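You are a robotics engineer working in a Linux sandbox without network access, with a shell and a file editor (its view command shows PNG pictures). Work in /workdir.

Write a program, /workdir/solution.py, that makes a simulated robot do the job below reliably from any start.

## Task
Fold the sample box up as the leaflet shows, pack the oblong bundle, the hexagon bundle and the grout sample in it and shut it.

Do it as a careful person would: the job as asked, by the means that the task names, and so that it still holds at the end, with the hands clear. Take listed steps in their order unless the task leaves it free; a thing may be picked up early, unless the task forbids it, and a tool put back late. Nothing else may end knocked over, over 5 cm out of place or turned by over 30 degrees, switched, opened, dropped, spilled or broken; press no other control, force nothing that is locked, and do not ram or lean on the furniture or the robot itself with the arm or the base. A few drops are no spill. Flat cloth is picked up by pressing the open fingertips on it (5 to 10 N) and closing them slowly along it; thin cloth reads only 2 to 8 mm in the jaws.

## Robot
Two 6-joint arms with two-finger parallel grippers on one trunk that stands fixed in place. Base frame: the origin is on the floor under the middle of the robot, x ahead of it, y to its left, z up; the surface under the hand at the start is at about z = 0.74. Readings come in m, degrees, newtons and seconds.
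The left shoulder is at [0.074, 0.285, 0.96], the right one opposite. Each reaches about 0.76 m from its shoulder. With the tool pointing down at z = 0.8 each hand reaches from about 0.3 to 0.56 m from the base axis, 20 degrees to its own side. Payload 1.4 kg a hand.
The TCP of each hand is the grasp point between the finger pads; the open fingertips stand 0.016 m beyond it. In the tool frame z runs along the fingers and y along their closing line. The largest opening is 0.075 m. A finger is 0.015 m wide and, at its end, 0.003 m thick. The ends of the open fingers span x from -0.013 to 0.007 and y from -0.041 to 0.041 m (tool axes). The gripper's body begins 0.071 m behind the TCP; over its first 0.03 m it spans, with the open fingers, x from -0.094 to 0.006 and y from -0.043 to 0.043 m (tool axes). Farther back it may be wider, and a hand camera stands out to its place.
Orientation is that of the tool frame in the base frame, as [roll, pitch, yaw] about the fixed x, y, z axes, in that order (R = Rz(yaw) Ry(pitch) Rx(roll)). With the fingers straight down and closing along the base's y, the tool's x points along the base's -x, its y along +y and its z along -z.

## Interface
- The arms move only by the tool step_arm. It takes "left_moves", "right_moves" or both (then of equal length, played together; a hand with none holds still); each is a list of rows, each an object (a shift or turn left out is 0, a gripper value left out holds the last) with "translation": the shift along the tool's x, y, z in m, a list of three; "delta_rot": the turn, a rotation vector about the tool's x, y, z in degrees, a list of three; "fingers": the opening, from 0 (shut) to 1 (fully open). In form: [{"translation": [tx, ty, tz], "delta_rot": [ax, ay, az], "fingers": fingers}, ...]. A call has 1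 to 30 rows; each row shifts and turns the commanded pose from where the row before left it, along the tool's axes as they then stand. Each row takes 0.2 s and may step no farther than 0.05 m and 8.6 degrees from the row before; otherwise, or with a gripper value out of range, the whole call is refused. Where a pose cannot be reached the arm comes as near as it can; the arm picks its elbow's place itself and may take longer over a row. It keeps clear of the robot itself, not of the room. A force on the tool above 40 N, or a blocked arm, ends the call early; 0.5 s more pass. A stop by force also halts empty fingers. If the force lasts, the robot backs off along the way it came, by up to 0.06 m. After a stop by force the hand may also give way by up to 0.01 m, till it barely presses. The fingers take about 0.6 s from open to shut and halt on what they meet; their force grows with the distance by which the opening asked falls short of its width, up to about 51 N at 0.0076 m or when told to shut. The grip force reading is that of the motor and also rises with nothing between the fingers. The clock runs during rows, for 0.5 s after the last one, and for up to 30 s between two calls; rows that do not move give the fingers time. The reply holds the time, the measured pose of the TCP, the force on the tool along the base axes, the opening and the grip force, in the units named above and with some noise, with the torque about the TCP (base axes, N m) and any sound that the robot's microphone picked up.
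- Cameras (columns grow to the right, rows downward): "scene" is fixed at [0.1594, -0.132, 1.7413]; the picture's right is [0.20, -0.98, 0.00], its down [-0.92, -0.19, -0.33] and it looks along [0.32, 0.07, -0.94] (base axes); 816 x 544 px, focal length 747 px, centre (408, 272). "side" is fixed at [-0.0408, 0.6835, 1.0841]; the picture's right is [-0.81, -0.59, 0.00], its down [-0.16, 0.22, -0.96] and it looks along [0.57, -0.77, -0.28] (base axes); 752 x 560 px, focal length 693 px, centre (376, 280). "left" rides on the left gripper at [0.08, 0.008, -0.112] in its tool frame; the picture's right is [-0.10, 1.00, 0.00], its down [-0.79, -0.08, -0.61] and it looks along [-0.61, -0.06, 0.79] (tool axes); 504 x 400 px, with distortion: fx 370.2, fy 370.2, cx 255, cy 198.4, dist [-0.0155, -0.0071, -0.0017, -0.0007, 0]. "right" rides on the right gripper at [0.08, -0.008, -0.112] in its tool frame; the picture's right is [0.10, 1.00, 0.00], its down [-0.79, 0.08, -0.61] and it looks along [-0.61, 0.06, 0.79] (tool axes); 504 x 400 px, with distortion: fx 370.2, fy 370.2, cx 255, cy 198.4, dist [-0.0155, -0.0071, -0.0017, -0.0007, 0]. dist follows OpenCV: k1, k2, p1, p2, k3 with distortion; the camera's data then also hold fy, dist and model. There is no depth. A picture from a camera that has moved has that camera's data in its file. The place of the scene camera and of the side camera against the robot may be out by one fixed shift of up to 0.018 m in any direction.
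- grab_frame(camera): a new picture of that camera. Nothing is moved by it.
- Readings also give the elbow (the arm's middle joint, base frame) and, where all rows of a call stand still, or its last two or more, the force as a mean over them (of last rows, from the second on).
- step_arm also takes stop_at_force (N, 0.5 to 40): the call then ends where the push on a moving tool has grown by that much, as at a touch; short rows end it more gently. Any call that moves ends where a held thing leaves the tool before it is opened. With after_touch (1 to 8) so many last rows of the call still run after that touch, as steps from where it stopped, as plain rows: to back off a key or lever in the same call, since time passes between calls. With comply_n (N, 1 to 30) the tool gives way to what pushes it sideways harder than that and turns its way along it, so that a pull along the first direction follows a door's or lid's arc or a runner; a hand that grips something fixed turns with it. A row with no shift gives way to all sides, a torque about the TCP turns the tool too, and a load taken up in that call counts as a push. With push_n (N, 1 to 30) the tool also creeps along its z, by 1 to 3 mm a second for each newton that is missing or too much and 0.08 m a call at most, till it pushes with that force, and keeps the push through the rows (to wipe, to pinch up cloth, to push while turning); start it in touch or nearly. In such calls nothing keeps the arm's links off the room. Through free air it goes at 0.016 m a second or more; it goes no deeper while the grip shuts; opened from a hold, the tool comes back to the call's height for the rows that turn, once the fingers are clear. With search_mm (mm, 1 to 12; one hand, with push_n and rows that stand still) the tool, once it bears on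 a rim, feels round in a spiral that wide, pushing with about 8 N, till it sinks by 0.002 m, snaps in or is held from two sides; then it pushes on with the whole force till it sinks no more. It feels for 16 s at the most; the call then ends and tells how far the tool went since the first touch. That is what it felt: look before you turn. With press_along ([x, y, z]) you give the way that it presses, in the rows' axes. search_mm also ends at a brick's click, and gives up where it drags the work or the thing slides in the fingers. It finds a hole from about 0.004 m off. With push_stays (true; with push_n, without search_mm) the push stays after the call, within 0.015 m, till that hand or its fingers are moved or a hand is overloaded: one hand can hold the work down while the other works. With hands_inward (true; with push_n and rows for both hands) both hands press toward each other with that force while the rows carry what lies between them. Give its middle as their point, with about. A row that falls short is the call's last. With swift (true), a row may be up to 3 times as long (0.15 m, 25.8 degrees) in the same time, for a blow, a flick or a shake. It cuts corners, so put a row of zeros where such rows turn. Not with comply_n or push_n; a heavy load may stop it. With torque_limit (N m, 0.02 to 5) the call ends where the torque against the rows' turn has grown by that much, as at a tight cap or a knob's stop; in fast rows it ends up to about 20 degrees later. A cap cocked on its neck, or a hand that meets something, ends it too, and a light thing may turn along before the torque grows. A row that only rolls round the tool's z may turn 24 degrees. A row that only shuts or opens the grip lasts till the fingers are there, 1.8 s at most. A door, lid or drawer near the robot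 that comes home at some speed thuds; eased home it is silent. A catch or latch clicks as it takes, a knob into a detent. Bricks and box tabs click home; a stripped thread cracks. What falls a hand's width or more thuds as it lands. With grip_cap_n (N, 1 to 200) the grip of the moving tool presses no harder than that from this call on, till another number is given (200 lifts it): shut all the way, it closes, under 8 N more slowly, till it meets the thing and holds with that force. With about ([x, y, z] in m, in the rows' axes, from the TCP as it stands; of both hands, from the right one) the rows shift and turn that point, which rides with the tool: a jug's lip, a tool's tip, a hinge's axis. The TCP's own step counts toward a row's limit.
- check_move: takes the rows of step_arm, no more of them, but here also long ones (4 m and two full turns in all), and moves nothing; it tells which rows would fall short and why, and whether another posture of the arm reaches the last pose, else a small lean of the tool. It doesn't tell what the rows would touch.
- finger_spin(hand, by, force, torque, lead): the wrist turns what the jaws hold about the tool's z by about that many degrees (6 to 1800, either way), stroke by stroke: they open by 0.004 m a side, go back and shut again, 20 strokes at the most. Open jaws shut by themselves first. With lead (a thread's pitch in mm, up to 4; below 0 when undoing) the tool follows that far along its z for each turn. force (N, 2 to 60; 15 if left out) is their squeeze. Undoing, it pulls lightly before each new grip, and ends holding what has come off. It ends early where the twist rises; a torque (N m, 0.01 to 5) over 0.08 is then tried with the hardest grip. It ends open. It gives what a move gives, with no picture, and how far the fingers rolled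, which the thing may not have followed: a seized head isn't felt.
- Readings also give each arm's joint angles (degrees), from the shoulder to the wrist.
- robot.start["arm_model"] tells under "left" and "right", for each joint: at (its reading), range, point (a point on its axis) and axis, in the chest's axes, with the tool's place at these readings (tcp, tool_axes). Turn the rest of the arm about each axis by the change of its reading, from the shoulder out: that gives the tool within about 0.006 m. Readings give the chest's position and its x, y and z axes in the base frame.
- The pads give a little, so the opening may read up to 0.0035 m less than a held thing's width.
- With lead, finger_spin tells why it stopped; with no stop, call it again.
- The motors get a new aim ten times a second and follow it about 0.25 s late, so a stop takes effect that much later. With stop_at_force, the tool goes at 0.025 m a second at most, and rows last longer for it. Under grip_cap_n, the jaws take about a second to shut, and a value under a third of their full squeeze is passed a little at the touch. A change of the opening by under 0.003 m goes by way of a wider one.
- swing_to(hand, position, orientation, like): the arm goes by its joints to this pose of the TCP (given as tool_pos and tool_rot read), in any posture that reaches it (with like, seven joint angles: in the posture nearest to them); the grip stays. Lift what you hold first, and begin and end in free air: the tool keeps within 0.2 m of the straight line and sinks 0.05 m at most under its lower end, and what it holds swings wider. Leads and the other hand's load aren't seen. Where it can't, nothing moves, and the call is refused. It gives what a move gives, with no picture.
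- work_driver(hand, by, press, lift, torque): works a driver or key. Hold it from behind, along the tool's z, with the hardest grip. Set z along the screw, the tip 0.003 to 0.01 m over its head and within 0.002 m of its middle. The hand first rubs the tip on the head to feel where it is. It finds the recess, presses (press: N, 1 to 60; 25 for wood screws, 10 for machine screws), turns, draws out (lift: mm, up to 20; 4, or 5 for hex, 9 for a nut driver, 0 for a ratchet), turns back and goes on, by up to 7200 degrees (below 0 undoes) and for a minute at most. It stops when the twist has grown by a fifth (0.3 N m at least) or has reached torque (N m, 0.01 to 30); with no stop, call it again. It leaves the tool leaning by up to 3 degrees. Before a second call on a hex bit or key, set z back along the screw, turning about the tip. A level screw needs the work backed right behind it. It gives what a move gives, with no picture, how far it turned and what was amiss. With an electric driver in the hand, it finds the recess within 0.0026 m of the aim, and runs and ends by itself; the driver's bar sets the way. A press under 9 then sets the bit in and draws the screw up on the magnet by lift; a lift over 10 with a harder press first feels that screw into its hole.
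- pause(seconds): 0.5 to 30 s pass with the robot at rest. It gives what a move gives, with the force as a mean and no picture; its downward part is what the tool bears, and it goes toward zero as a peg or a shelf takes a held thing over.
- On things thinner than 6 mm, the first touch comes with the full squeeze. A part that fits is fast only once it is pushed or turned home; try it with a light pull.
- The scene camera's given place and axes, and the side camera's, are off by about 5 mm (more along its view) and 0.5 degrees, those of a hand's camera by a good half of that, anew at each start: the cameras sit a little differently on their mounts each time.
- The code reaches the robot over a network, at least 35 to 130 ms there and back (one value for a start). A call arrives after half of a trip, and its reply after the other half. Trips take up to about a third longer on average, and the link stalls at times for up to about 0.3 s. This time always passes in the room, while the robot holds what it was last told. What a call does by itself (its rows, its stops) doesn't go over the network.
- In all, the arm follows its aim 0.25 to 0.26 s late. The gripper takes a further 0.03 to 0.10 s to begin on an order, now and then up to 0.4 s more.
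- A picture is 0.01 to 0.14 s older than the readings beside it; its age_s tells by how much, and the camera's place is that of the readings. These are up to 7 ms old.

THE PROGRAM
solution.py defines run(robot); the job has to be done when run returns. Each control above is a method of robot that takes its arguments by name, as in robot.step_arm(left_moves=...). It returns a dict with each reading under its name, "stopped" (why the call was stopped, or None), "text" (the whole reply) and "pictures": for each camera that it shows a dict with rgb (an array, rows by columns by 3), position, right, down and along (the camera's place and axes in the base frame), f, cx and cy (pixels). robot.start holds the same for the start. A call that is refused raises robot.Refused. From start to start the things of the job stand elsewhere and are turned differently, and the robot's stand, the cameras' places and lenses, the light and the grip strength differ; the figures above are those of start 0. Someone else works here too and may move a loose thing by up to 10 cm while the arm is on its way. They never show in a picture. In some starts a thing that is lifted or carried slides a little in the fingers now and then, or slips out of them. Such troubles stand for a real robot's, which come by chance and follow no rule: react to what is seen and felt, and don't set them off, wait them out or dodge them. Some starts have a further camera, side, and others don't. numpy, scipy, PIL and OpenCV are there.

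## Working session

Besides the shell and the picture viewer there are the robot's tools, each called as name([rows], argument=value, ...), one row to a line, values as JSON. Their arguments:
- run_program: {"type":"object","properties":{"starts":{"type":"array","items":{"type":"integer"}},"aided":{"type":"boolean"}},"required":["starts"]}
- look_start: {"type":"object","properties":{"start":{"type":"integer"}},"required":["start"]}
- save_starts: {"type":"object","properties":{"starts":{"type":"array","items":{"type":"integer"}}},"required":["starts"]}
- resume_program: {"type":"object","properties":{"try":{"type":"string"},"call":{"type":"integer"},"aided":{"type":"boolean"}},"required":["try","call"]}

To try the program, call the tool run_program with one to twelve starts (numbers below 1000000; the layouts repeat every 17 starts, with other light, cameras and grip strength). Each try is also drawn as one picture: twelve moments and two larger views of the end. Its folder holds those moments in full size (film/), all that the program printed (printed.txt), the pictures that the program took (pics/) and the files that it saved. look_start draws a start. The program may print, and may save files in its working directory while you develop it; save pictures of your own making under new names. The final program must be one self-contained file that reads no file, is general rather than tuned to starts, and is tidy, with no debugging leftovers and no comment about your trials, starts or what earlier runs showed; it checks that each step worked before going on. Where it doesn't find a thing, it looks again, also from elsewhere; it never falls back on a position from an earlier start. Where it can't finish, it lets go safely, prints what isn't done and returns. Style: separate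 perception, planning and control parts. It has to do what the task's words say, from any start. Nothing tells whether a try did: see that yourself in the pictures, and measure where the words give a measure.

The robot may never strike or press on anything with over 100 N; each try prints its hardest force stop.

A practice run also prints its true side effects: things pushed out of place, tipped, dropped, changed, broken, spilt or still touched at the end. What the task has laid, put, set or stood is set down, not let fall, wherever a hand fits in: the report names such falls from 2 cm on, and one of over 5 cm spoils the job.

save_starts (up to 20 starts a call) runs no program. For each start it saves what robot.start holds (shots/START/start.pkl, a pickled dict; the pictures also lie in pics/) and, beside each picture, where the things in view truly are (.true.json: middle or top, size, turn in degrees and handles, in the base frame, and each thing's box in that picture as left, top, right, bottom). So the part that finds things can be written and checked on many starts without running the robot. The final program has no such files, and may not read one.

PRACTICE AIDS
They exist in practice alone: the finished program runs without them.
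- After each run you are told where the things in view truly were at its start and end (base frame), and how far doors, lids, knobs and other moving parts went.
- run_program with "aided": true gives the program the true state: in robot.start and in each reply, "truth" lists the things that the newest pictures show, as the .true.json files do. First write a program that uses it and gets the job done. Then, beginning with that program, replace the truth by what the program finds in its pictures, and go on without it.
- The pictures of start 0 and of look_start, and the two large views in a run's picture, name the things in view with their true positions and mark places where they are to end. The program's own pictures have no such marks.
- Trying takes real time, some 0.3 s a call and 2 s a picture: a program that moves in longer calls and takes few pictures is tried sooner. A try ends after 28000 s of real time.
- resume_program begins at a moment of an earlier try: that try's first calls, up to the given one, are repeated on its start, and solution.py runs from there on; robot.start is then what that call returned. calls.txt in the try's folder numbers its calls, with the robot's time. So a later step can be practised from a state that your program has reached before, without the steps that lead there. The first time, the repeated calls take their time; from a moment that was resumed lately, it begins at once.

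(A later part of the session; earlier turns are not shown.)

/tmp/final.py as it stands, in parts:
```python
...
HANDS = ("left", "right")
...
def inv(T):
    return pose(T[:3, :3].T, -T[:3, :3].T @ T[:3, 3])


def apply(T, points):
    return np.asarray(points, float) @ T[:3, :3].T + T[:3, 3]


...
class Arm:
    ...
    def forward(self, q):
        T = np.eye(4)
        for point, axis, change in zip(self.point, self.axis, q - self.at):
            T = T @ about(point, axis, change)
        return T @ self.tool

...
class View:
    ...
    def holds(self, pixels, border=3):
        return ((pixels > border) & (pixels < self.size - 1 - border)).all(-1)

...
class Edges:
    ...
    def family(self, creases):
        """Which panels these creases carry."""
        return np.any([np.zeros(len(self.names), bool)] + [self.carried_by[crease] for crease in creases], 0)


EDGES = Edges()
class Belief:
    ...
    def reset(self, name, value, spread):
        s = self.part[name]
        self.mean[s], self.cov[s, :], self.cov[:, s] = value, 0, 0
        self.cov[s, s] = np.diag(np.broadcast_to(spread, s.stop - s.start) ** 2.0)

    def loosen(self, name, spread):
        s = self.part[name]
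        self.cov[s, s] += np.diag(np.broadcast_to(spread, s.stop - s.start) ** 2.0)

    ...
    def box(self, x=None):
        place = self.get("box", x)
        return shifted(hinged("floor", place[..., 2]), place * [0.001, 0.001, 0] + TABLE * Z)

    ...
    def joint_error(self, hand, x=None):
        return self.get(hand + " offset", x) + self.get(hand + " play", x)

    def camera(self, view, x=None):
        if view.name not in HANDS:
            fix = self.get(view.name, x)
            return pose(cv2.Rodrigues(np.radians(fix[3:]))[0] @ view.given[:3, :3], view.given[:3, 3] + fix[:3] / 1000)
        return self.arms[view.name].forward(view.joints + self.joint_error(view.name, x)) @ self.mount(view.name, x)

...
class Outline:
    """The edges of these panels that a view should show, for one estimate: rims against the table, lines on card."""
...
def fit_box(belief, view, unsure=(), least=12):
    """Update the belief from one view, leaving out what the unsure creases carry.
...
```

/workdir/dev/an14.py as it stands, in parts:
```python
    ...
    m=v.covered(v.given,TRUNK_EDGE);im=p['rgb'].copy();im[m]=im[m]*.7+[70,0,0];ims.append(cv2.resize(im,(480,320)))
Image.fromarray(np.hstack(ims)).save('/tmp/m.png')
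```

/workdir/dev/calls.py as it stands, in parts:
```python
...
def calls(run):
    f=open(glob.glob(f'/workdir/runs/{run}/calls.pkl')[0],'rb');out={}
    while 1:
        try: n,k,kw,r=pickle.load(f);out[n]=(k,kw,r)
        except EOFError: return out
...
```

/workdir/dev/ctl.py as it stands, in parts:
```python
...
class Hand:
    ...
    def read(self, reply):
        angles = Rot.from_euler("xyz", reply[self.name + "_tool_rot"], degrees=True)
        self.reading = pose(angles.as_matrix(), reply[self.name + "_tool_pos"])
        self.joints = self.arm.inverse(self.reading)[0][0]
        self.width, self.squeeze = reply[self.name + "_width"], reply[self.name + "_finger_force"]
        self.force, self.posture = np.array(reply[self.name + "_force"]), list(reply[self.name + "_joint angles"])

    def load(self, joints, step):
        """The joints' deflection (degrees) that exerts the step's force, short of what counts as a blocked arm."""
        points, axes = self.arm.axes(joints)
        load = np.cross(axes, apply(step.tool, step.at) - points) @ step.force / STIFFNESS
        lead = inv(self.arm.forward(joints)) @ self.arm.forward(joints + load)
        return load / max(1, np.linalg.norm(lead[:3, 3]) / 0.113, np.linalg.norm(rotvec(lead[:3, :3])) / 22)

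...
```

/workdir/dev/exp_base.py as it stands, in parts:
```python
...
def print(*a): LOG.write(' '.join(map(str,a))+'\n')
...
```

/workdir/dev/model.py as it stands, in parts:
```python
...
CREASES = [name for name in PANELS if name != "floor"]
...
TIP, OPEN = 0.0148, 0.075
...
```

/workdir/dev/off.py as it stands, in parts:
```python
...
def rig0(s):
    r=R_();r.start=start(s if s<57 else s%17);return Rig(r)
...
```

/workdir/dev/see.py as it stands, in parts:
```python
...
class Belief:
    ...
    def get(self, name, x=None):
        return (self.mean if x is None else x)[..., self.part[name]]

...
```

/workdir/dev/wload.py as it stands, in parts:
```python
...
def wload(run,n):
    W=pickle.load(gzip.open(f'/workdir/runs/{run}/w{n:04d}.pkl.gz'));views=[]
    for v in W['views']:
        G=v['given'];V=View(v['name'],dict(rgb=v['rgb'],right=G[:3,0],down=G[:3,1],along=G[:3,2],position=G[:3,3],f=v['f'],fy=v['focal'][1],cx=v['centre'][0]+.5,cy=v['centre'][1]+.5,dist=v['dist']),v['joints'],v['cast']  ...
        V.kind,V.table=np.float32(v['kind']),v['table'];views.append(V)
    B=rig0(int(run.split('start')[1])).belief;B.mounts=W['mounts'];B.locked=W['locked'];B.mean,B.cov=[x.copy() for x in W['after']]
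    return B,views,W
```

```bash
cd /workdir; grep -n "class Belief" -A120 dev/see.py
```

```text
140:class Belief:
141-    """Gaussian estimate (mm, degrees) of the box's place, its creases and the errors of arms and cameras."""
142-
143-    PLAY = np.array([0.4, 0.3, 0.5, 0.7, 0.9, 0.7])
144-
145-    def __init__(self, arms, mounts):
146-        self.arms, self.mounts, self.locked = arms, mounts, set()
147-        spreads = {"box": [300, 300, 90]}
148-        spreads.update({crease: [0.2] for crease in CREASES})
149-        spreads["scene"] = [12, 12, 12, 0.6, 0.6, 0.6]
150-        for hand in HANDS:
151-            spreads.update({hand + " offset": [1.5, 2, 2, 3.5, 3.5, 4], hand + " play": self.PLAY,
152-                            hand + " mount": [1.7, 1.7, 1.7, 0.3, 0.3, 0.3]})
153-        self.part, count = {}, 0
154-        for name, spread in spreads.items():
155-            self.part[name] = slice(count, count + len(spread))
156-            count += len(spread)
157-        self.mean = np.zeros(count)
158-        self.cov = np.diag(np.concatenate(list(spreads.values())) ** 2.0)
159-        for hand in HANDS:
160-            along = np.r_[3.6 * mounts[hand][:3, 2], 0, 0, 0]
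161-            self.cov[self.part[hand + " mount"], self.part[hand + " mount"]] += np.outer(along, along)
162-
163-    def get(self, name, x=None):
164-        return (self.mean if x is None else x)[..., self.part[name]]
165-
166-    def spread(self, name):
167-        return np.sqrt(np.diag(self.cov)[self.part[name]])
168-
169-    def reset(self, name, value, spread):
170-        s = self.part[name]
171-        self.mean[s], self.cov[s, :], self.cov[:, s] = value, 0, 0
172-        self.cov[s, s] = np.diag(np.broadcast_to(spread, s.stop - s.start) ** 2.0)
173-
174-    def loosen(self, name, spread):
175-        s = self.part[name]
176-        self.cov[s, s] += np.diag(np.broadcast_to(spread, s.stop - s.start) ** 2.0)
177-
178-    def arm_moved(self, hand, kept):
179-        s = self.part[hand + " play"]
180-        self.mean[s] *= kept
181-        self.cov[s, :] *= kept
182-        self.cov[:, s] *= kept
183-        self.loosen(hand + " play", self.PLAY * np.sqrt(1 - kept ** 2))
184-
185-    def box(self, x=None):
186-        place = self.get("box", x)
187-        return shifted(hinged("floor", place[..., 2]), place * [0.001, 0.001, 0] + TABLE * Z)
188-
189-    def angle(self, crease):
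190-        return float(self.get(crease)[0])
191-
192-    def angles(self):
193-        return {crease: self.angle(crease) for crease in CREASES}
194-
195-    def shape(self):
196-        """The panels' corners in the box frame."""
197-        return [apply(frame, ring) for frame, ring in zip(panel_frames(self.angles()).values(), EDGES.corners)]
198-
199-    def springy(self):
200-        """The creases that have been bent and are not locked."""
201-        return [crease for crease in CREASES if abs(self.angle(crease)) > 1 and crease not in self.locked]
202-
203-    def unsure(self, spread):
204-        return [crease for crease in CREASES if self.spread(crease) > spread]
205-
206-    def frames(self, x=None):
207-        """The panels' frames in the base frame, for one estimate or many."""
208-        angles = {crease: self.get(crease, x)[..., 0] for crease in CREASES}
209-        return np.array(list(panel_frames(angles, self.box(x)).values()))
210-
211-    def joint_error(self, hand, x=None):
212-        return self.get(hand + " offset", x) + self.get(hand + " play", x)
213-
214-    def camera(self, view, x=None):
215-        if view.name not in HANDS:
216-            fix = self.get(view.name, x)
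217-            return pose(cv2.Rodrigues(np.radians(fix[3:]))[0] @ view.given[:3, :3], view.given[:3, 3] + fix[:3] / 1000)
218-        return self.arms[view.name].forward(view.joints + self.joint_error(view.name, x)) @ self.mount(view.name, x)
219-
220-    def mount(self, hand, x=None):
221-        fix, given = self.get(hand + " mount", x), self.mounts[hand]
222-        return pose(cv2.Rodrigues(np.radians(fix[3:]))[0] @ given[:3, :3], given[:3, 3] + fix[:3] / 1000)
223-
224-    def slopes(self, view, x, points, pulls, panels):
225-        """How each residual changes with the estimate, given how it changes ('pulls') as its point moves."""
226-        J = np.zeros((len(points), len(x)))
227-        moment = np.cross(points, pulls)
228-
229-        def spin(origin, axes):
230-            return np.radians(moment @ axes.T + pulls @ np.cross(origin, axes).T)
231-
232-        if panels is not None:
233-            frames = self.frames(x)
234-            hinges = np.array([[[*point, CARD / 2, 1], [*axis, 0]] @ frame[:3].T for frame, (_, point, axis, _) in zip(frames, PANELS.values())])
235-            turning = spin(hinges[:, 0], hinges[:, 1])
236-            J[:, self.part["box"]] = np.column_stack([pulls[:, :2] / 1000, turning[:, 0]])
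237-            for k, crease in enumerate(CREASES, 1):
238-                J[:, self.part[crease].start] = turning[:, k] * EDGES.carried_by[crease][panels]
239-        eye = self.camera(view, x)[:3, 3]
240-        if view.name in HANDS:
241-            arm, joints = self.arms[view.name], view.joints + self.joint_error(view.name, x)
242-            J[:, self.part[view.name + " offset"]] = J[:, self.part[view.name + " play"]] = -spin(*arm.axes(joints))
243-            axes = arm.forward(joints)[:3, :3].T
244-            J[:, self.part[view.name + " mount"]] = -np.column_stack([pulls @ axes.T / 1000, spin(eye, axes)])
245-        else:
246-            J[:, self.part[view.name]] = -np.column_stack([pulls / 1000, spin(eye, np.eye(3))])
247-        return J
248-
249-    def solve(self, x, J, residual, weight):
250-        """One Gauss-Newton step from x against the prior; gives the new estimate and its covariance."""
251-        prior = np.linalg.inv(self.cov)
252-        cov = np.linalg.inv(prior + (J.T * weight) @ J)
253-        return x - cov @ (prior @ (x - self.mean) + J.T @ (weight * residual)), (cov + cov.T) / 2
254-
255-    def surprise(self, x):
256-        return float((x - self.mean) @ np.linalg.solve(self.cov, x - self.mean))
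257-
258-
259-class Outline:
260-    """The edges of these panels that a view should show, for one estimate: rims against the table, lines on card."""
```

```bash
cd /workdir; cat > dev/cal.py <<'E'
# cal.py run : calibration state over the looks
import sys,gzip,glob,pickle,re
exec(open('/workdir/dev/calls.py').read().split("if __name__")[0])
run=sys.argv[1];hi=int(sys.argv[2]) if len(sys.argv)>2 else 9999
fs=sorted(glob.glob(f'/workdir/runs/{run}/w*.pkl.gz'))
B=rig0(0).belief
np.set_printoptions(precision=1,suppress=True,linewidth=250)
for f in fs:
    if int(f[-11:-7])>hi: break
    W=pickle.load(gzip.open(f));B.mean=W['after'][0]
    print(f[-11:-7],*[B.get(k) for k in ('scene','right offset','right mount','left offset')])
E
python3 dev/cal.py 050_start129 460; cat dev/calls.py | head -20; sed -n 260,400p dev/see.py
```

```text
0011 [ 1.5 -2.8 -5.  -0.2 -0.2  0. ] [-0.9  0.4 -0.3  1.8 -1.3  3.2] [-3.   1.6  3.   0.   0.2  0. ] [-0.5 -1.8  1.5 -1.6  0.3 -0.6]
0021 [ 1.7 -2.1 -5.4 -0.2 -0.2 -0. ] [-0.9  0.6 -0.3  1.7 -1.3  3.3] [-3.   1.6  3.   0.   0.2  0. ] [-0.6 -1.8  1.6 -1.8  0.3 -0.9]
0034 [ 1.6 -1.3 -5.6 -0.2 -0.3 -0.1] [-1.4  0.7 -0.5  1.7 -1.8  3.1] [-3.   1.6  3.   0.   0.2  0. ] [-0.8 -1.8  1.7 -1.8  0.3 -1.2]
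0044 [ 1.6 -0.8 -5.8 -0.2 -0.3 -0.2] [-1.5  0.7 -0.5  1.7 -1.8  3.1] [-3.   1.6  3.   0.   0.2  0. ] [-0.8 -1.8  1.7 -1.9  0.2 -1.3]
0055 [ 0.7 -0.6 -5.7 -0.2 -0.3 -0.4] [-2.4  0.6 -0.5  2.2 -2.5  1.6] [-3.   1.6  3.  -0.   0.2  0. ] [-0.9 -2.   1.9 -1.8  0.2 -1.6]
0065 [ 0.6 -0.2 -5.8 -0.2 -0.3 -0.4] [-2.4  0.6 -0.6  2.2 -2.5  1.6] [-3.   1.6  3.  -0.   0.2  0. ] [-0.9 -2.   1.9 -1.8  0.2 -1.7]
0075 [-0.2 -0.5 -5.9 -0.2 -0.3 -0.4] [-2.5  0.5 -0.5  2.3 -2.5  1.6] [-3.   1.6  3.  -0.   0.2  0. ] [-1.  -2.   2.  -1.9 -0.  -1.6]
0082 [-0.  -1.5 -5.9 -0.2 -0.3 -0.4] [-2.5  0.3 -0.3  2.2 -2.4  1.6] [-3.   1.6  3.   0.   0.2  0. ] [-0.6 -2.1  2.1 -2.2 -0.1 -1.4]
0087 [ 2.2 -1.4 -6.  -0.3 -0.3 -0.9] [-2.7  0.   0.   2.1 -2.2  1.5] [-3.   1.7  3.   0.   0.2  0. ] [ 0.4 -1.8  2.1 -2.8  0.1 -0.4]
0090 [ 2.4 -0.8 -6.  -0.3 -0.3 -0.9] [-2.8  0.   0.   2.1 -2.2  1.5] [-3.   1.7  3.   0.   0.2  0. ] [ 0.3 -1.7  2.1 -2.8  0.1 -0.4]
0101 [ 2.3  0.  -6.  -0.4 -0.4 -1. ] [-2.7  0.1 -0.2  2.3 -2.2  1.6] [-3.   1.7  3.   0.   0.2  0. ] [ 0.4 -1.7  2.1 -2.8 -0.  -0.4]
0114 [ 2.3  0.8 -5.9 -0.4 -0.4 -1.1] [-2.8  0.2 -0.2  2.4 -2.2  1.6] [-3.   1.7  3.   0.   0.2  0. ] [ 0.4 -1.7  2.1 -2.8  0.  -0.5]
0120 [ 1.8  1.3 -5.9 -0.4 -0.4 -1.1] [-2.7  0.2 -0.3  2.5 -2.2  1.7] [-3.   1.7  3.   0.   0.2  0. ] [ 0.5 -1.6  2.  -2.7  0.1 -0.6]
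0127 [ 1.5  1.5 -5.9 -0.4 -0.4 -1.1] [-2.7  0.2 -0.4  2.5 -2.2  1.7] [-3.   1.7  3.   0.   0.2  0. ] [ 0.5 -1.6  2.1 -2.7  0.2 -0.5]
0160 [ 1.8  1.5 -5.9 -0.4 -0.4 -1.1] [-2.7  0.2 -0.4  2.5 -2.2  1.7] [-3.   1.7  3.   0.   0.2  0. ] [ 0.5 -1.6  2.1 -2.7  0.2 -0.5]
0165 [ 1.5  2.  -5.9 -0.4 -0.4 -1.1] [-2.6  0.2 -0.3  2.5 -2.1  1.7] [-2.9  1.7  3.   0.   0.1  0. ] [ 0.5 -1.6  2.  -2.7  0.2 -0.5]
0170 [ 1.6  2.2 -5.8 -0.4 -0.4 -1.1] [-2.6  0.2 -0.3  2.5 -2.1  1.8] [-2.9  1.7  3.   0.   0.1  0. ] [ 0.6 -1.6  2.  -2.7  0.2 -0.5]
0180 [ 1.7  2.5 -6.2 -0.5 -0.4 -1.2] [-2.7  0.2 -0.3  2.5 -2.1  1.7] [-2.9  1.7  3.   0.   0.2  0.1] [ 0.8 -1.4  1.8 -2.7  0.4 -0.3]
0185 [ 1.2  2.6 -6.3 -0.5 -0.4 -1.2] [-2.7  0.2 -0.3  2.5 -2.1  1.8] [-2.9  1.7  3.   0.   0.2  0.1] [ 0.9 -1.4  1.8 -2.8  0.4 -0.3]
0188 [ 1.   2.7 -6.3 -0.5 -0.5 -1.3] [-2.8  0.2 -0.3  2.5 -2.1  1.8] [-2.9  1.8  3.   0.   0.2  0.1] [ 0.9 -1.4  1.8 -2.8  0.4 -0.3]
0200 [ 0.3  3.  -6.5 -0.5 -0.5 -1.3] [-2.8  0.1 -0.3  2.5 -2.1  1.7] [-3.   1.7  3.   0.   0.2  0.1] [ 0.9 -1.3  1.8 -2.8  0.4 -0.2]
0212 [-0.   3.2 -6.6 -0.5 -0.5 -1.3] [-2.8  0.1 -0.3  2.5 -2.1  1.7] [-3.   1.7  3.   0.   0.2  0.1] [ 0.9 -1.3  1.7 -2.7  0.4 -0.2]
0225 [-0.3  3.3 -6.6 -0.5 -0.5 -1.3] [-2.8  0.1 -0.3  2.5 -2.1  1.7] [-3.   1.7  3.   0.   0.2  0.1] [ 0.9 -1.3  1.7 -2.7  0.4 -0.2]
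0231 [-0.9  3.1 -6.6 -0.5 -0.5 -1.3] [-2.8  0.1 -0.3  2.5 -2.1  1.7] [-3.   1.7  3.   0.   0.2  0. ] [ 0.9 -1.3  1.7 -2.7  0.5 -0.2]
0236 [-1.3  3.2 -6.7 -0.5 -0.5 -1.3] [-2.7  0.1 -0.3  2.5 -2.   1.7] [-2.9  1.7  3.   0.   0.1  0.1] [ 1.  -1.2  1.6 -2.6  0.5 -0.2]
0242 [-1.1  3.  -6.7 -0.5 -0.6 -1.3] [-2.7  0.1 -0.3  2.5 -2.   1.7] [-2.9  1.8  3.   0.   0.1  0.1] [ 1.  -1.1  1.5 -2.6  0.5 -0.2]
0302 [-1.1  2.7 -6.6 -0.5 -0.5 -1.3] [-2.7  0.5 -0.7  2.7 -1.9  1.9] [-2.9  1.7  3.   0.   0.1  0. ] [ 1.2 -1.1  1.5 -2.6  0.6 -0.1]
0307 [-1.1  2.6 -6.6 -0.5 -0.5 -1.3] [-2.6  0.3 -0.5  2.7 -1.9  1.9] [-2.9  1.7  3.   0.   0.1  0. ] [ 1.2 -1.2  1.6 -2.6  0.5 -0.1]
0313 [-1.4  2.5 -6.8 -0.5 -0.5 -1.2] [-2.4  0.4 -0.7  2.7 -1.8  2. ] [-2.9  1.7  3.   0.   0.1  0. ] [ 1.  -1.1  1.6 -2.6  0.5  0. ]
0375 [-1.7  2.3 -6.8 -0.5 -0.5 -1.2] [-2.3  0.6 -0.9  2.7 -1.7  2.2] [-2.9  1.7  3.   0.   0.1  0. ] [ 1.2 -1.1  1.5 -2.6  0.6  0.1]
0381 [-1.8  2.2 -7.  -0.5 -0.5 -1.1] [-2.2  0.6 -1.   2.7 -1.6  2.2] [-2.8  1.7  3.   0.   0.1  0. ] [ 1.  -1.1  1.5 -2.6  0.6  0.1]
0442 [-1.9  2.1 -7.  -0.5 -0.5 -1.1] [-2.1  0.8 -1.1  2.7 -1.6  2.4] [-2.8  1.6  3.1 -0.   0.1  0. ] [ 1.1 -1.1  1.5 -2.6  0.7  0.2]
0447 [-1.5  2.  -6.9 -0.5 -0.5 -1.1] [-2.1  0.6 -1.   2.7 -1.6  2.4] [-2.8  1.6  3.1  0.   0.1  0. ] [ 1.2 -1.1  1.5 -2.6  0.6  0.2]
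0453 [-2.   2.  -7.1 -0.5 -0.5 -1.1] [-2.   0.5 -1.   2.6 -1.5  2.5] [-2.8  1.6  3.1  0.   0.   0. ] [ 1.1 -1.1  1.5 -2.6  0.7  0.2]
import sys,pickle,glob
exec(open('/workdir/dev/off.py').read())
def calls(run):
    f=open(glob.glob(f'/workdir/runs/{run}/calls.pkl')[0],'rb');out={}
    while 1:
        try: n,k,kw,r=pickle.load(f);out[n]=(k,kw,r)
        except EOFError: return out
if __name__=='__main__':
    C=calls(sys.argv[1])
    for n in range(int(sys.argv[2]),int(sys.argv[3])+1):
        if n in C:
            k,kw,r=C[n];print(n,k,{a:(len(b) if isinstance(b,list) else b) for a,b in kw.items()},r['time_s'],r['stopped'])
            for h in HANDS: print('    ',h[0],np.array(r[h+'_tool_pos'])*1000,r[h+'_tool_rot'],r[h+'_force'],r[h+'_joint angles'],r[h+'_width'])
    """The edges of these panels that a view should show, for one estimate: rims against the table, lines on card."""

    def __init__(self, belief, view, x, panels):
        camera, frames = belief.camera(view, x), belief.frames(x)
        eye, F = camera[:3, 3], frames[EDGES.panel]
        local = np.einsum("nji,nj->ni", F[:, :3, :3], eye - F[:, :3, 3])
        cut_seen = ((local[:, :2] - EDGES.point) * EDGES.out).sum(1) > 0
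        height = np.where(cut_seen == (local[:, 2] > CARD / 2), 0.0, CARD)
        carry = lambda v: np.einsum("nij,nj->ni", F[:, :3, :3], v)
        points = carry(at_height(EDGES.point, height)) + F[:, :3, 3]
        along = carry(at_height(EDGES.out[:, ::-1] * [-1, 1], 0))
        across = unit(np.cross(along, points - eye))
        middle = carry(at_height(EDGES.point - 0.002 * EDGES.out, CARD / 2)) + F[:, :3, 3]
        across *= np.sign(((points - middle) * across).sum(1))[:, None]
        pixels, depth = view.project(camera, points)
        step = view.project(camera, points + 0.001 * along)[0] - pixels
        keep = view.holds(pixels, -30) & (depth > 0.03) & (np.linalg.norm(step, axis=1) > 0.3 * view.f * 0.001 / depth)
        index = np.flatnonzero(keep & panels[EDGES.panel])
        beside = np.maximum([[0.0003], [0.0025], [0.008]], [[0], [3], [7]] * depth[index] / view.f)
        behind, share = EDGES.first_hits(frames, eye, points[index] + beside[..., None] * across[index], EDGES.panel[index])
        rim, line = behind[1] < 0, (behind[1] >= 0) & EDGES.free[index] & (points[index, 2] > TABLE + 0.012)
        shown = (share[0] > 1 - 0.002 / depth[index]) & (rim | line)
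        index, self.rim, self.line = index[shown], rim[shown], line[shown]
        self.bare = self.rim & (behind[2, shown] < 0) & (EDGES.panel[index] > 0)
        self.points, self.pixels, self.panel = points[index], pixels[index], EDGES.panel[index]
        self.scale = view.f * 0.001 / depth[index]
        normal = unit(step[index][:, ::-1] * [1, -1])
        moved = view.project(camera, self.points + 0.001 * across[index])[0] - self.pixels
        self.normal = normal * np.sign((moved * normal).sum(1))[:, None]
        self.pulls = across[index] * np.abs((moved * normal).sum(1))[:, None] * 1000
        self.band = np.abs((F[index, :3, 2] * self.pulls).sum(1)) * CARD * cut_seen[index]
        self.weight = np.minimum(1, np.linalg.norm(step[index], axis=1) * 0.8)


def find_edges(view, outline, reach):
    """Along each edge point's normal, the offset (px) to the nearest step from card to ground, or to the nearest line."""
    s = np.arange(-reach - 3, reach + 3.01, 0.5)
    across = outline.pixels[:, None] + outline.normal[:, None] * (s - (outline.band * outline.line / 2)[:, None])[..., None]
    warmth, kind, lines = (view.sample(image, across) for image in (view.warmth, view.kind, view.lines))
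    drop = np.where((kind[:, :-12] > 0.5) & (kind[:, 12:] < -0.5), warmth[:, 5:-7] - warmth[:, 7:-5], 0)
    ridge = np.where((lines[:, :-12] > 0) & (lines[:, 12:] > 0), 100 * lines[:, 6:-6], 0)
    return best_peaks(np.nan_to_num(drop * outline.rim[:, None] + ridge * outline.line[:, None]), s[6:-6], reach, 3.5)


def best_peaks(strength, s, reach, least):
    peak = np.zeros(strength.shape, bool)
    peak[:, 1:-1] = (strength[:, 1:-1] >= strength[:, :-2]) & (strength[:, 1:-1] > strength[:, 2:])
    score = strength * (peak & (strength > least) & (np.abs(s) <= reach)) * np.exp(-(s / reach) ** 2)
    i, k = np.arange(len(score)), np.clip(score.argmax(1), 1, len(s) - 2)
    a, b, c = strength[i, k - 1], strength[i, k], strength[i, k + 1]
    offset = s[k] + np.clip((a - c) / np.minimum(a - 2 * b + c, -1e-6), -1, 1) * (s[1] - s[0]) / 2
    return offset, score[i, k] > 0


def refine(belief, view, x, panels, reaches=(13, 7, 4, 3)):
    """Pull the box's edges onto the picture's, searching ever nearer.
    Gives the estimate, its covariance, and how many edge points the picture bears out and belies."""
    for reach in reaches:
        outline = Outline(belief, view, x, panels)
        if len(outline.points) < 5:
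            return x, belief.cov, 0.0, 0.0
        J = belief.slopes(view, x, outline.points, outline.pulls, outline.panel)
        offset, found = find_edges(view, outline, reach)
        noise = (1.2 + 0.5 * outline.scale + 0.25 * reach) * (1 + outline.line * (0.6 + reach / 10))
        left, weight = offset, found * outline.weight / noise ** 2
        for width in (0.6 * reach, 0.3 * reach, 0.2 * reach)[:2 if reach > 15 else 3]:
            new, cov = belief.solve(x, J, -offset, weight / (1 + (left / np.maximum(width, 0.7 + outline.line)) ** 2))
            left = offset - J @ (new - x)
        x = new
    margin = (2.5 + outline.scale)[:, None, None] * [[-1], [1]] * outline.normal[:, None]
    inner, outer = view.sample(view.kind, outline.pixels[:, None] + margin, 0).T
    borne = found * (np.abs(left) < 1.0 + outline.line) / (1 + outline.line)
    belied = outline.bare & ~found & (inner * outer > 0.5)
    return x, cov, float(borne @ outline.weight), float(belied @ outline.weight)


def rough_guesses(belief, view, panels, trials=1000):
    """Estimates drawn from the belief under which the box's outline best parts card from table."""
    outline = Outline(belief, view, belief.mean, panels)
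    rim = np.flatnonzero(outline.rim)
    if len(rim) < 10:
        return []
    rim = rim[::max(1, len(rim) // 150)]
    points, camera = outline.points[rim], belief.camera(view)
    depth = (points - camera[:3, 3]) @ camera[:3, 2]
    flow = []
    for k in (0, 1):
        slope = (outline.pixels[rim, k] - view.centre[k]) / view.f
        pulls = view.f * (camera[:3, k] - slope[:, None] * camera[:3, 2]) / depth[:, None]
        flow.append(belief.slopes(view, belief.mean, points, pulls, outline.panel[rim]))
    root = np.linalg.cholesky(belief.cov)
    flow = (np.stack(flow, 1) @ root).reshape(-1, len(root))
    unrest = np.sqrt((flow ** 2).sum() / len(rim))
    if unrest < 4:
        return []
    random, guesses = np.random.default_rng(0), np.zeros((1, len(root)))
    for shrink in (1.0, 0.4, 0.15):
        gap = max(2.0, 0.3 * unrest * shrink)
        blurred = cv2.GaussianBlur(view.kind, (0, 0), min(gap / 2, 5))
        draws = guesses[random.integers(len(guesses), size=trials)] + shrink * random.normal(size=(trials, len(root)))
        pixels = outline.pixels[rim] + (draws @ flow.T).reshape(trials, -1, 2)
        inner, outer = (view.sample(blurred, pixels + s * gap * outline.normal[rim], 0) for s in (-1, 1))
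        guesses = draws[np.argsort(-np.minimum(inner, -outer).clip(0).sum(1))[:12]]
    apart = np.abs((guesses - guesses[0]) @ flow.T).mean(1) > 4
    return list(belief.mean + np.vstack([guesses[:1], guesses[apart][:1]]) @ root.T)


def fit_box(belief, view, unsure=(), least=12):
    """Update the belief from one view, leaving out what the unsure creases carry.
    Tells how many edge points the picture bears out and belies."""
    panels, merit = ~EDGES.family(unsure), lambda fit: fit[2] - 0.7 * fit[3] - 0.5 * belief.surprise(fit[0])
    fits = [refine(belief, view, belief.mean, panels)]
    if fits[0][3] > 0.05 * fits[0][2] or fits[0][2] < 100:
        fits.append(refine(belief, view, belief.mean, panels, (36, 22, 13, 7, 4, 3)))
        fits += [refine(belief, view, x, panels) for x in rough_guesses(belief, view, panels)]
    best = max(fits, key=merit)
    if merit(best) > least:
        belief.mean, belief.cov = best[:2]
    return best[2:]


def fit_fingers(belief, view, width):
    """Find where a hand's camera truly sits from the outline of its open fingers."""
    hand, part = view.name, belief.part[view.name + " mount"]
    share = (np.arange(24)[:, None, None] + 0.5) / 24
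    points = (FINGER[:-1] + share * np.diff(FINGER, axis=0))[:, [0, 1, 3, 4]].reshape(-1, 3) + [0, width / 2, 0]
    along = np.tile(unit(np.diff(FINGER, axis=0))[[0, 1, 3, 4]], (24, 1))
    points, along = (np.vstack([v, v * [1, -1, 1]]) for v in (points, along))
    mirror = np.repeat([-1, 1], len(points) // 2)[:, None]
    brightness = np.exp(1.5 * view.light)

    def match(x):
        for reach in (10, 5, 2.5, 2.5):
            mount = belief.mount(hand, x)
            pixels = view.project(mount, points)[0]
            normal = mirror * unit(view.project(mount, points + 0.001 * along)[0] - pixels)[:, ::-1] * [1, -1]
            s = np.arange(-reach - 2, reach + 2.01, 0.5)
            line = view.sample(brightness, pixels[:, None] + normal[:, None] * s[:, None], 0)
            rise = (line[:, 2:] - line[:, :-2]) / (line.max(1, keepdims=True) + 200)
            offset, found = best_peaks(rise, s[1:-1], reach, 0.08)
            J = np.zeros((len(points), len(x)))
```

```bash
cd /workdir; cat dev/off.py; ls dev; sed -n 1,30p dev/rep.py 2>/dev/null
```

```text
import sys,glob,pickle;sys.path.insert(0,'/workdir/dev')
from util import *
for f in('kin','model','shape','see','track','place','plan','ctl'): exec(open(f'/workdir/dev/{f}.py').read())
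np.set_printoptions(precision=1,suppress=True,linewidth=200)
class R_:pass
def rig0(s):
    r=R_();r.start=start(s if s<57 else s%17);return Rig(r)
def load(run,n,cam='*'):
    f=glob.glob(f'/workdir/runs/{run:03d}_*/v{n:03d}_{cam}.pkl')[0];d=pickle.load(open(f,'rb'));v=d['view']
    G=v['given'];view=View(v['name'],dict(rgb=v['rgb'],right=G[:3,0],down=G[:3,1],along=G[:3,2],position=G[:3,3],f=v['f'],fy=v['focal'][1],cx=v['centre'][0]+.5,cy=v['centre'][1]+.5,dist=v['dist']),v['joints'])
    return view,d
SITES=pickle.load(open('/workdir/dev/sites.pkl','rb'))
def scene0(s,at=None,free=False,**angles):
    rig=rig0(s);T=truth(s);t=T['sample box'];at=at or (*t['centre'][:2],t['yaw'])
    table,leaf=SITES[s%17];things={k:pose(turn(Z,T[k]['yaw']),T[k]['centre']) for k in ITEMS}
    if free: table=(pose(p=(1,-.6,TABLE)),np.array([.9,1.6]));leaf=pose(p=(1.2,0,TABLE));things={}
    return Scene({h:rig.hands[h].arm for h in HANDS},np.array(rig.robot.start['pictures']['scene']['position']),table,leaf,things,pose(turn(Z,at[2]),[at[0],at[1],TABLE]),{**dict.fromkeys(CREASES,0.0),**{k.replace('_',' '):v for k,v in angles.items()}})
def say(o):
    if o is None: return '-'
    R=o.keys[1][:3,:3];return f"{o.hand[0]} c={o.cost:.2f} at={np.round(np.array(o.made_of[1] if isinstance(o.made_of,tuple) else o.made_of)*1000)} tilt={tilt_of(R):.0f} az={np.degrees(np.arctan2(-R[1,2],-R[0,2])):.0f} x={np.degrees(np.arctan2(R[1,0],R[0,0])):.0f}"
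an1.py
an10.py
an11.py
an12.py
an13.py
an14.py
an2.py
an3.py
an4.py
an5.py
an6.py
an7.py
an8.py
an9.py
build.py
cal.py
calls.py
ctl.py
devh.py
devj.py
draw.py
e1.py
e10.py
e11.py
e12.py
e13.py
e14.py
e15.py
e16.py
e17.py
e18.py
e19.py
e2.py
e20.py
e3.py
e4.py
e5.py
e6.py
e7.py
e8.py
e9.py
ed.py
exp_base.py
fake.py
fake2.py
fing.py
fit0.py
fk.sh
job.py
kin.py
ld.sh
lerr.py
lg.sh
ls.sh
map1.py
mk.sh
model.py
mont.py
off.py
place.py
plan.py
plot.py
replay.py
rsum.py
see.py
shape.py
sim.py
sites.pkl
t1.py
t2.py
t3.py
t4.py
t5.py
t6.py
t7.py
t8.py
t9.py
tips.py
track.py
util.py
wload.py
x_unbend.py
```

```bash
cd /workdir; cat dev/wload.py; cat dev/replay.py
```

```text
import gzip
exec(open('/workdir/dev/off.py').read())
def wload(run,n):
    W=pickle.load(gzip.open(f'/workdir/runs/{run}/w{n:04d}.pkl.gz'));views=[]
    for v in W['views']:
        G=v['given'];V=View(v['name'],dict(rgb=v['rgb'],right=G[:3,0],down=G[:3,1],along=G[:3,2],position=G[:3,3],f=v['f'],fy=v['focal'][1],cx=v['centre'][0]+.5,cy=v['centre'][1]+.5,dist=v['dist']),v['joints'],v['cast'] if isinstance(v['cast'],tuple) else (v['cast'],1.0))
        V.kind,V.table=np.float32(v['kind']),v['table'];views.append(V)
    B=rig0(int(run.split('start')[1])).belief;B.mounts=W['mounts'];B.locked=W['locked'];B.mean,B.cov=[x.copy() for x in W['after']]
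    return B,views,W
import sys,os,re,time;os.environ['OMP_NUM_THREADS']='1';os.environ['OPENBLAS_NUM_THREADS']='1';sys.path.insert(0,'/workdir/dev')
from off import *
cv2.setNumThreads(1)
short=lambda c:''.join(w[0] for w in c.split()) if ' ' in c else c
def mkview(d,casts):
    v=d['view'];G=v['given']
    return View(v['name'],dict(rgb=v['rgb'],right=G[:3,0],down=G[:3,1],along=G[:3,2],position=G[:3,3],f=v['f'],fy=v['focal'][1],cx=v['centre'][0]+.5,cy=v['centre'][1]+.5,dist=v['dist']),v['joints'],casts[v['name']])
def replay(run,show=(),stop=1e9):
    D='/workdir/runs/'+run;s=int(run.split('start')[1]);rig=rig0(s);b=rig.belief
    fs=sorted(glob.glob(D+'/v*.pkl'),key=lambda f:int(re.search(r'/v(\d+)_',f)[1]));ns=[int(re.search(r'/v(\d+)_',f)[1]) for f in fs]
    groups=[]
    for n,f in zip(ns,fs):
        if groups and n==groups[-1][-1][0]+1:
            if f.split('_')[-1] in [g.split('_')[-1] for _,g in groups[-1]]: groups[-1][-1]=(n,groups[-1][-1][1])
            else: groups[-1].append((n,f))
        else: groups.append([(n,f)])
    plans=[];troubles=[];last=0
    for l in open(D+'/log.txt'):
        if l.startswith('PLAN'): m=re.match(r'PLAN (\d+) (.*?) (inf|[\d.]+) ([lr] c=|- )',l);plans.append((int(m[1]),m[2]))
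        if re.match(r'\d+ LOOK',l): last=int(l.split()[0])
        if re.match(r'(the|shutting|packing|moving) .*: ',l): troubles.append(last)
    casts={}
    for c in('scene','left','right'):
        p=glob.glob(D+f'/pics/000_{c}.png');casts[c]=View(c,{**start(s%17)['pictures'][c],**({'rgb':cv2.imread(p[0])[...,::-1].copy()} if p else {})}).cast()
    first=pickle.load(open(fs[0],'rb'));b.mean,b.cov=first['before'];b.mounts=first['mounts']
    for c in CREASES: b.reset(c,0,.2)
    prev=None;seenT={};count={};out=[];pn=0
    for g in groups:
        n=g[0][0]
        if n>stop: break
        ds=[pickle.load(open(f,'rb')) for _,f in g];views=[mkview(d,casts) for d in ds];T={}
        for d in ds: T.update(d['truth'])
        H=ds[0]['hands']
        for h in HANDS:
            if prev: dq=np.abs(H[h][0]-prev[h][0]).max();b.arm_moved(h,min(np.exp(-dq/30),0.8 if dq>1 else 1))
        prev=H
        P=[p for p in plans if p[0]<n];tag=''
        if P:
            what=P[-1][1];k=count[P[-1]]=count.get(P[-1],0)+(len(views)>1 or views[0].name!='scene');w=what.split();tag=f'{what[:16]}#{k}'
            if len(views)==1 and views[0].name=='scene': k=0
            E={};A=b.angle
            if any(pn<=t<n for t in troubles) and k:
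                tag+='!';b.loosen('box',[8,8,2])
                for c in CREASES:
                    if c==what.replace('lift ','') or what.startswith(c+' 1') or what=='roll' and c in CHAIN or what in('tuck','raise','back','lid lift') and c in('back','lid','flap'): b.loosen(c,25)
                    elif c in b.springy(): b.loosen(c,3)
            elif w[0]=='lift' and k>=3: c=what[5:];E={'top':(5,4),'inner':(12,10)} if c=='front' else {c:(15,12)}
            elif w[0]=='slide' and k==2: b.get('box')[:]=np.array(what[what.index('[')+1:what.index(']')].split(),float)*[10,10,1];b.loosen('box',[4,4,2])
            elif k==2:
                if what in('near','far'): E={what:(88,9),what+' front ear':(-20,14),what+' back ear':(-20,14)}
                elif ' ear' in what: c=' '.join(w[:3]);E={c:(88,4),w[0]:(89,3)}
                elif what=='front': E={'front':(34,8),'top':(5,4),'inner':(18,9)}
                elif what=='roll': E=dict(zip(CHAIN,((89.5,1),(87,2),(92,2)) if T.get('front',T.get('top',{})).get('now',0)>75 else ((50,12),(28,12),(70,12))))
                elif 'wing' in what and w[0]!='lift': E={what:(98,9)}
                elif what=='flap': E={what:(60,9)}
                elif what=='lid lift': E={'back':(17,6),'lid':(2,4),'flap':(A('flap'),5)}
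                elif what=='back': E={'back':(37,8),'lid':(3,4),'flap':(A('flap'),4),'near wing':(A('near wing'),3),'far wing':(A('far wing'),3)}
                elif what=='raise': E={'back':(53,7),'lid':(22,7),'near wing':(A('near wing'),3),'far wing':(A('far wing'),3)}
                elif what=='shut': E={c:(T[c]['now'],6) for c in('back','lid','flap') if c in T}
                elif what=='tuck': E={'back':(88,4),'lid':(66,5),'flap':(A('flap'),4)}
            elif what=='shut' and k>=2: E={c:(T[c]['now'],6) for c in('back','lid','flap') if c in T}
            elif what=='tuck' and k==3: E={'back':(87,6),'lid':(91,8),'flap':(88,8)}
            for c,(m,sd) in E.items(): b.reset(c,m,sd)
            if E: b.loosen('box',[3,3,1])
            if E.get('top',(0,))[0]==87:
                for c,m in zip(CHAIN+('near front ear','far front ear','near','far'),(89.5,88,91,88,88,90,90)): b.reset(c,m,.5);b.locked.add(c)
        pn=g[-1][0]
        tools={h:b.arms[h].forward(H[h][0]+b.joint_error(h)) for h in HANDS}
        arms=np.vstack([np.vstack([hand_balls(tools[h][None],H[h][1])[0],arm_balls(b.arms[h].inverse(tools[h])[2])[0]]) for h in HANDS])
        seenT.update({k:t for k,t in T.items() if k in ITEMS});things=np.vstack([np.zeros((0,4))]+[carried(pose(turn(Z,t['yaw']),t['centre'])[None],thing_balls(k))[0]+[0,0,0,.006] for k,t in seenT.items()])
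        t0=time.time();[v.leave_out(b.camera(v),arms,things) for v in views];mis,seen,tries=follow_box(b,views);dt=time.time()-t0
        ref=ds[-1]['after'][0];tip=lambda x,h:apply(inv(b.box(x))@b.arms[h].forward(H[h][0]+b.joint_error(h,x)),[0,0,TIP])
        te=[1000*np.linalg.norm(tip(b.mean,v.name)-tip(ref,v.name)) for v in views if v.name in HANDS and tip(ref,v.name)[2]<0.13]
        errs={c:(b.angle(c),T[c]['now'],b.spread(c)[0]) for c in CREASES if c in T}
        out.append(dict(run=run,n=n,tag=tag,mis=mis,seen=seen,tries=tries,dt=dt,te=te,errs=errs,unsure=b.unsure(5),cams=''.join(v.name[0] for v in views)))
        if n in show:
            for v in views:
                im=v.rgb.copy();o=Outline(b,v,b.mean,~EDGES.family(()))
                for p,r,l in zip(o.pixels,o.rim,o.line): cv2.circle(im,tuple(np.round(p).astype(int).tolist()),0,(255,0,0) if r else (0,255,255) if l else (0,255,0),-1)
                cv2.imwrite(f'{D}/r{n:03d}_{v.name}.png',im[...,::-1])
    return out
def line(o):
    return f"{o['run']} {o['n']} {o['tag']} {o['cams']} {' '.join('%d-%d'%p for p in zip(*o['seen']))} mis={o['mis']:.1f}{'*'*(o['tries']-1)} tip={np.round(o['te'],1)} {o['dt']:.1f}s "+' '.join(f'{short(c)}={a:.0f}/{t:.0f}~{s:.0f}' for c,(a,t,s) in o['errs'].items() if abs(a-t)>3.5)+' U:'+','.join(map(short,o['unsure']))
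if __name__=='__main__':
    from multiprocessing import Pool
    with Pool(2) as p: R=sum(p.map(replay,sys.argv[1:],1),[])
    pickle.dump(R,open('/tmp/replay.pkl','wb'));print(len(R),'looks, mean time',np.mean([o['dt'] for o in R]))
```

```bash
cd /workdir; cat > dev/zoom.py <<'E'
# zoom.py run n crease=val ... : overlay belief (red) and altered (green) edges, zoomed on the first crease's family
import sys
exec(open('/workdir/dev/wload.py').read())
run,n=sys.argv[1],int(sys.argv[2]);alt={a.split('=')[0].replace('_',' '):float(a.split('=')[1]) for a in sys.argv[3:]}
B,views,W=wload(run,n);x=B.mean.copy()
for k,v in alt.items(): x[B.part[k]]=v
print({k:(round(t['now'],1)) for k,t in W['truth'].items() if 'now' in t},W['truth'].get('sample box'))
ims=[]
for v in views:
    fam=EDGES.family([list(alt)[0]]);os_=[Outline(B,v,y,~EDGES.family(())) for y in (B.mean,x)]
    P=np.vstack([o.pixels[fam[o.panel]] for o in os_]);P=P[v.holds(P,0)]
    if not len(P): continue
    c=(P.min(0)+P.max(0))/2;r=max(np.ptp(P,axis=0).max()/2+20,50);k=320/r
    M=np.array([[k,0,320-k*c[0]],[0,k,320-k*c[1]]]);im=cv2.warpAffine(v.rgb,M,(640,640),flags=cv2.INTER_CUBIC)
    for o,col in zip(os_[::-1],((0,255,0),(255,0,0))):
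        for p in o.pixels: cv2.circle(im,tuple(np.round(M@[*p,1]).astype(int).tolist()),1,col,-1)
    ims.append(im[...,::-1])
cv2.imwrite('/tmp/m.png',np.hstack(ims))
E
python3 dev/zoom.py 050_start129 307 near=15 near_front_ear=0 near_back_ear=1
```

```text
{'front': 0.0, 'top': -0.0, 'inner': -0.0, 'far front ear': -1.4, 'near front ear': 0.2, 'far': 83.0, 'near': 15.1, 'back': 0.0, 'far back ear': -1.3, 'near back ear': 1.2, 'near wing': 0.1} {'name': 'sample box', 'centre': [0.425, 0.033, 0.741], 'size': [0.183, 0.163, 0.003], 'yaw': 21.0, 'tilt': 0, 'foot_top_z': [0.74, 0.743]}
```

View /tmp/m.png

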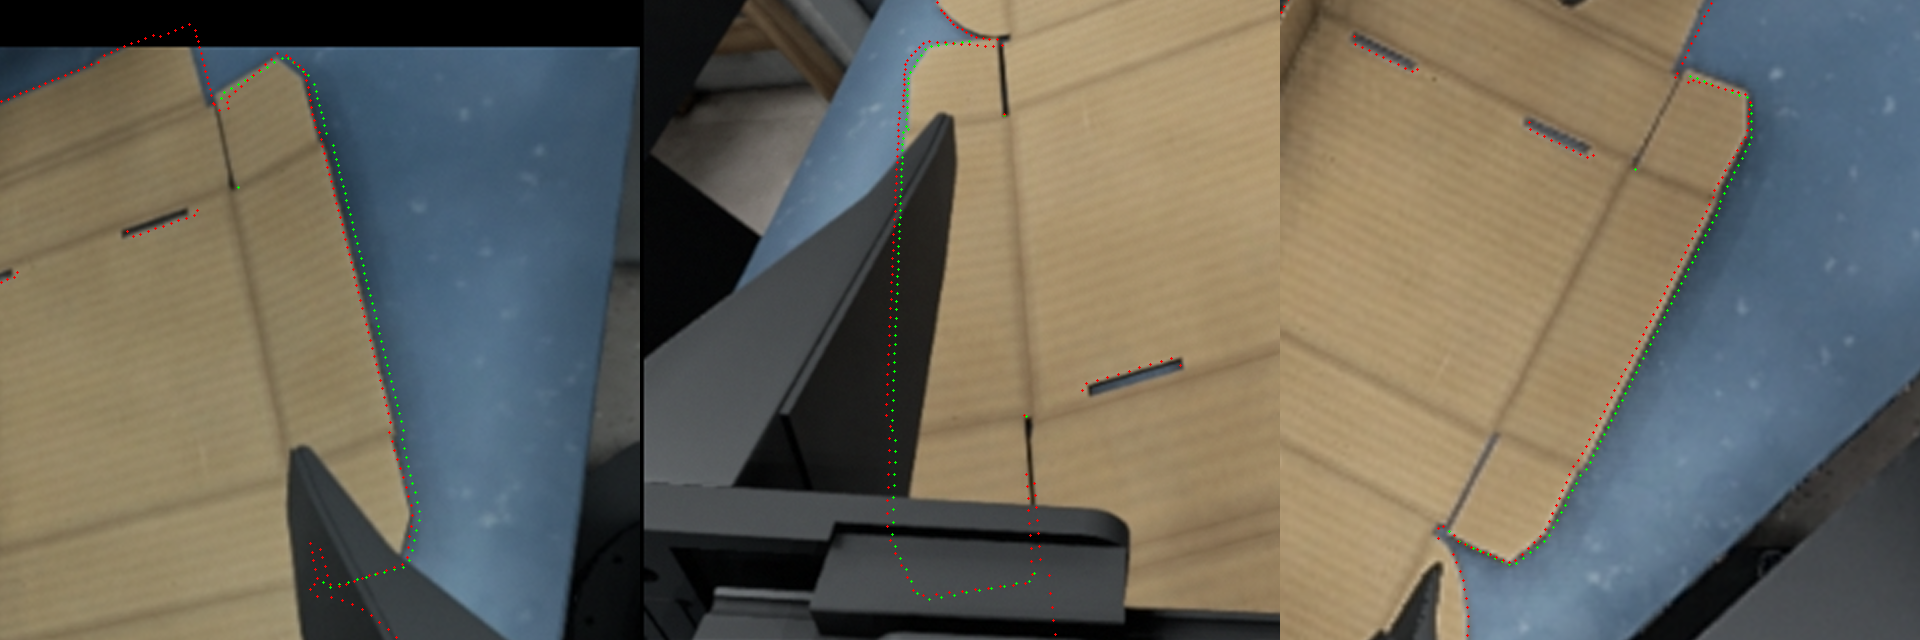

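```bash
cd /workdir; grep -n "HALF_U\b.*=" dev/model.py | head -3; python3 - <<'E'
import json,glob
S=set()
for f in glob.glob('/workdir/shots/*/pics/*scene*.true.json'):
    d=json.load(open(f));d=d if isinstance(d,list) else d.get('things',d)
    for t in d:
        if t['name']=='sample box': S.add(tuple(t['size']))
print(S)
E
cat > /tmp/refit.py <<'E'
import sys
exec(open('/workdir/dev/wload.py').read())
TRACE=lambda *a:None
run=sys.argv[1];ns=[int(a) for a in sys.argv[2:]]
for n in ns:
    B,views,W=wload(run,n);x0=B.mean.copy()
    fresh=rig0(0).belief.cov
    B.cov=B.cov+0.5*np.where(np.abs(fresh)<1000,fresh,0);B.loosen('box',[6,6,1])
    for k,t in W['truth'].items():
        if k in CREASES: B.reset(k,t['now'],0.3)
    cov=B.cov.copy()
    for it in range(2):
        B.cov=cov.copy()
        r=[fit_box(B,v) for v in views]
    print(n,np.round(r).tolist(),'scene',B.get('scene'),B.get('scene',x0))
    for v in views:
        print('   ',v.name,*[1000*(inv(B.box(x))@B.camera(v,x))[:3,3] for x in (x0,B.mean)],end=' ')
        if v.name in HANDS: print('tip',*[1000*apply(inv(B.box(x))@B.arms[v.name].forward(v.joints+B.joint_error(v.name,x)),[0,0,TIP]) for x in (x0,B.mean)],end='')
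        print()
E
python3 /tmp/refit.py 050_start129 165 236 242 307 313
```

```text
7:HALF_U, HALF_V, WALL = 0.0915, 0.0815, 0.051
{(0.183, 0.163, 0.003)}
165 [[85.0, 2.0], [80.0, 4.0], [60.0, 1.0]] scene [ 0.6  2.  -4.9 -0.5 -0.4 -1.1] [ 1.5  2.  -5.9 -0.4 -0.4 -1.1]
    left [ -8.7 125.9 375.6] [ -6.6 126.1 376.2] tip [ 23.9  71.3 237.4] [ 25.2  71.5 237.7]
    right [  10.8 -234.7  387.6] [  12.5 -233.2  387.7] tip [  23.8 -179.5  253.5] [  25.  -178.5  253.4]
    scene [-124.   211.5 1410.8] [-123.7  212.1 1411.8] 
236 [[93.0, 15.0], [68.0, 2.0], [90.0, 0.0]] scene [-4.   1.5 -4.1 -0.6 -0.5 -0.9] [-1.3  3.2 -6.7 -0.5 -0.5 -1.3]
    left [ 90.5 122.7 259.4] [ 98.9 121.9 249.1] tip [ 13.8  76.5 136.3] [ 17.4  75.8 129.2]
    right [ -32.  -209.   251.5] [ -30.6 -202.7  252.1] tip [ -70.2 -122.3  141. ] [ -69.4 -117.6  141.1]
    scene [-192.6  326.1 1410. ] [-190.1  328.2 1412.6] 
242 [[41.0, 21.0], [65.0, 1.0], [110.0, 0.0]] scene [ 1.   1.8 -7.5 -0.6 -0.6 -1.2] [-1.1  3.  -6.7 -0.5 -0.6 -1.3]
    right [-217.6  -31.6  220.6] [-222.3  -23.6  225.7] tip [-163.2  -58.2   88.2] [-167.7  -52.1   91.8]
    left [-37.   76.1 196.6] [-35.7  81.3 194.4] tip [  2.9 -21.4  86.7] [  3.8 -18.2  86. ]
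    scene [-192.6  326.1 1410. ] [-192.6  329.6 1409.2] 
307 [[139.0, 1.0], [86.0, 1.0], [107.0, 1.0]] scene [-0.8  2.3 -4.4 -0.5 -0.6 -1.4] [-1.1  2.6 -6.6 -0.5 -0.5 -1.3]
    left [-124.6  243.5  446.6] [-129.5  245.7  449.7] tip [-76.8 188.7 312.8] [-80.9 190.6 315.7]
    right [  13.1 -194.7  249.3] [   9.1 -193.9  251.5] tip [ -3.9 -99.2 140.7] [ -6.5 -98.5 142.5]
    scene [-192.   324.5 1410.1] [-193.7  326.  1412.3] 
313 [[50.0, 21.0], [65.0, 0.0], [105.0, 1.0]] scene [-0.7  1.1 -6.7 -0.6 -0.6 -1. ] [-1.4  2.5 -6.8 -0.5 -0.5 -1.2]
    right [-211.4    4.8  213.2] [-214.2   10.6  215.8] tip [-162.9  -53.6   88.9] [-166.   -50.1   91. ]
    left [-46.5  77.1 203.9] [-46.3  80.8 203.7] tip [25.5  8.4 88.9] [25.4 10.9 89.2]
    scene [-191.6  326.9 1409.9] [-192.9  328.5 1410. ] 
```

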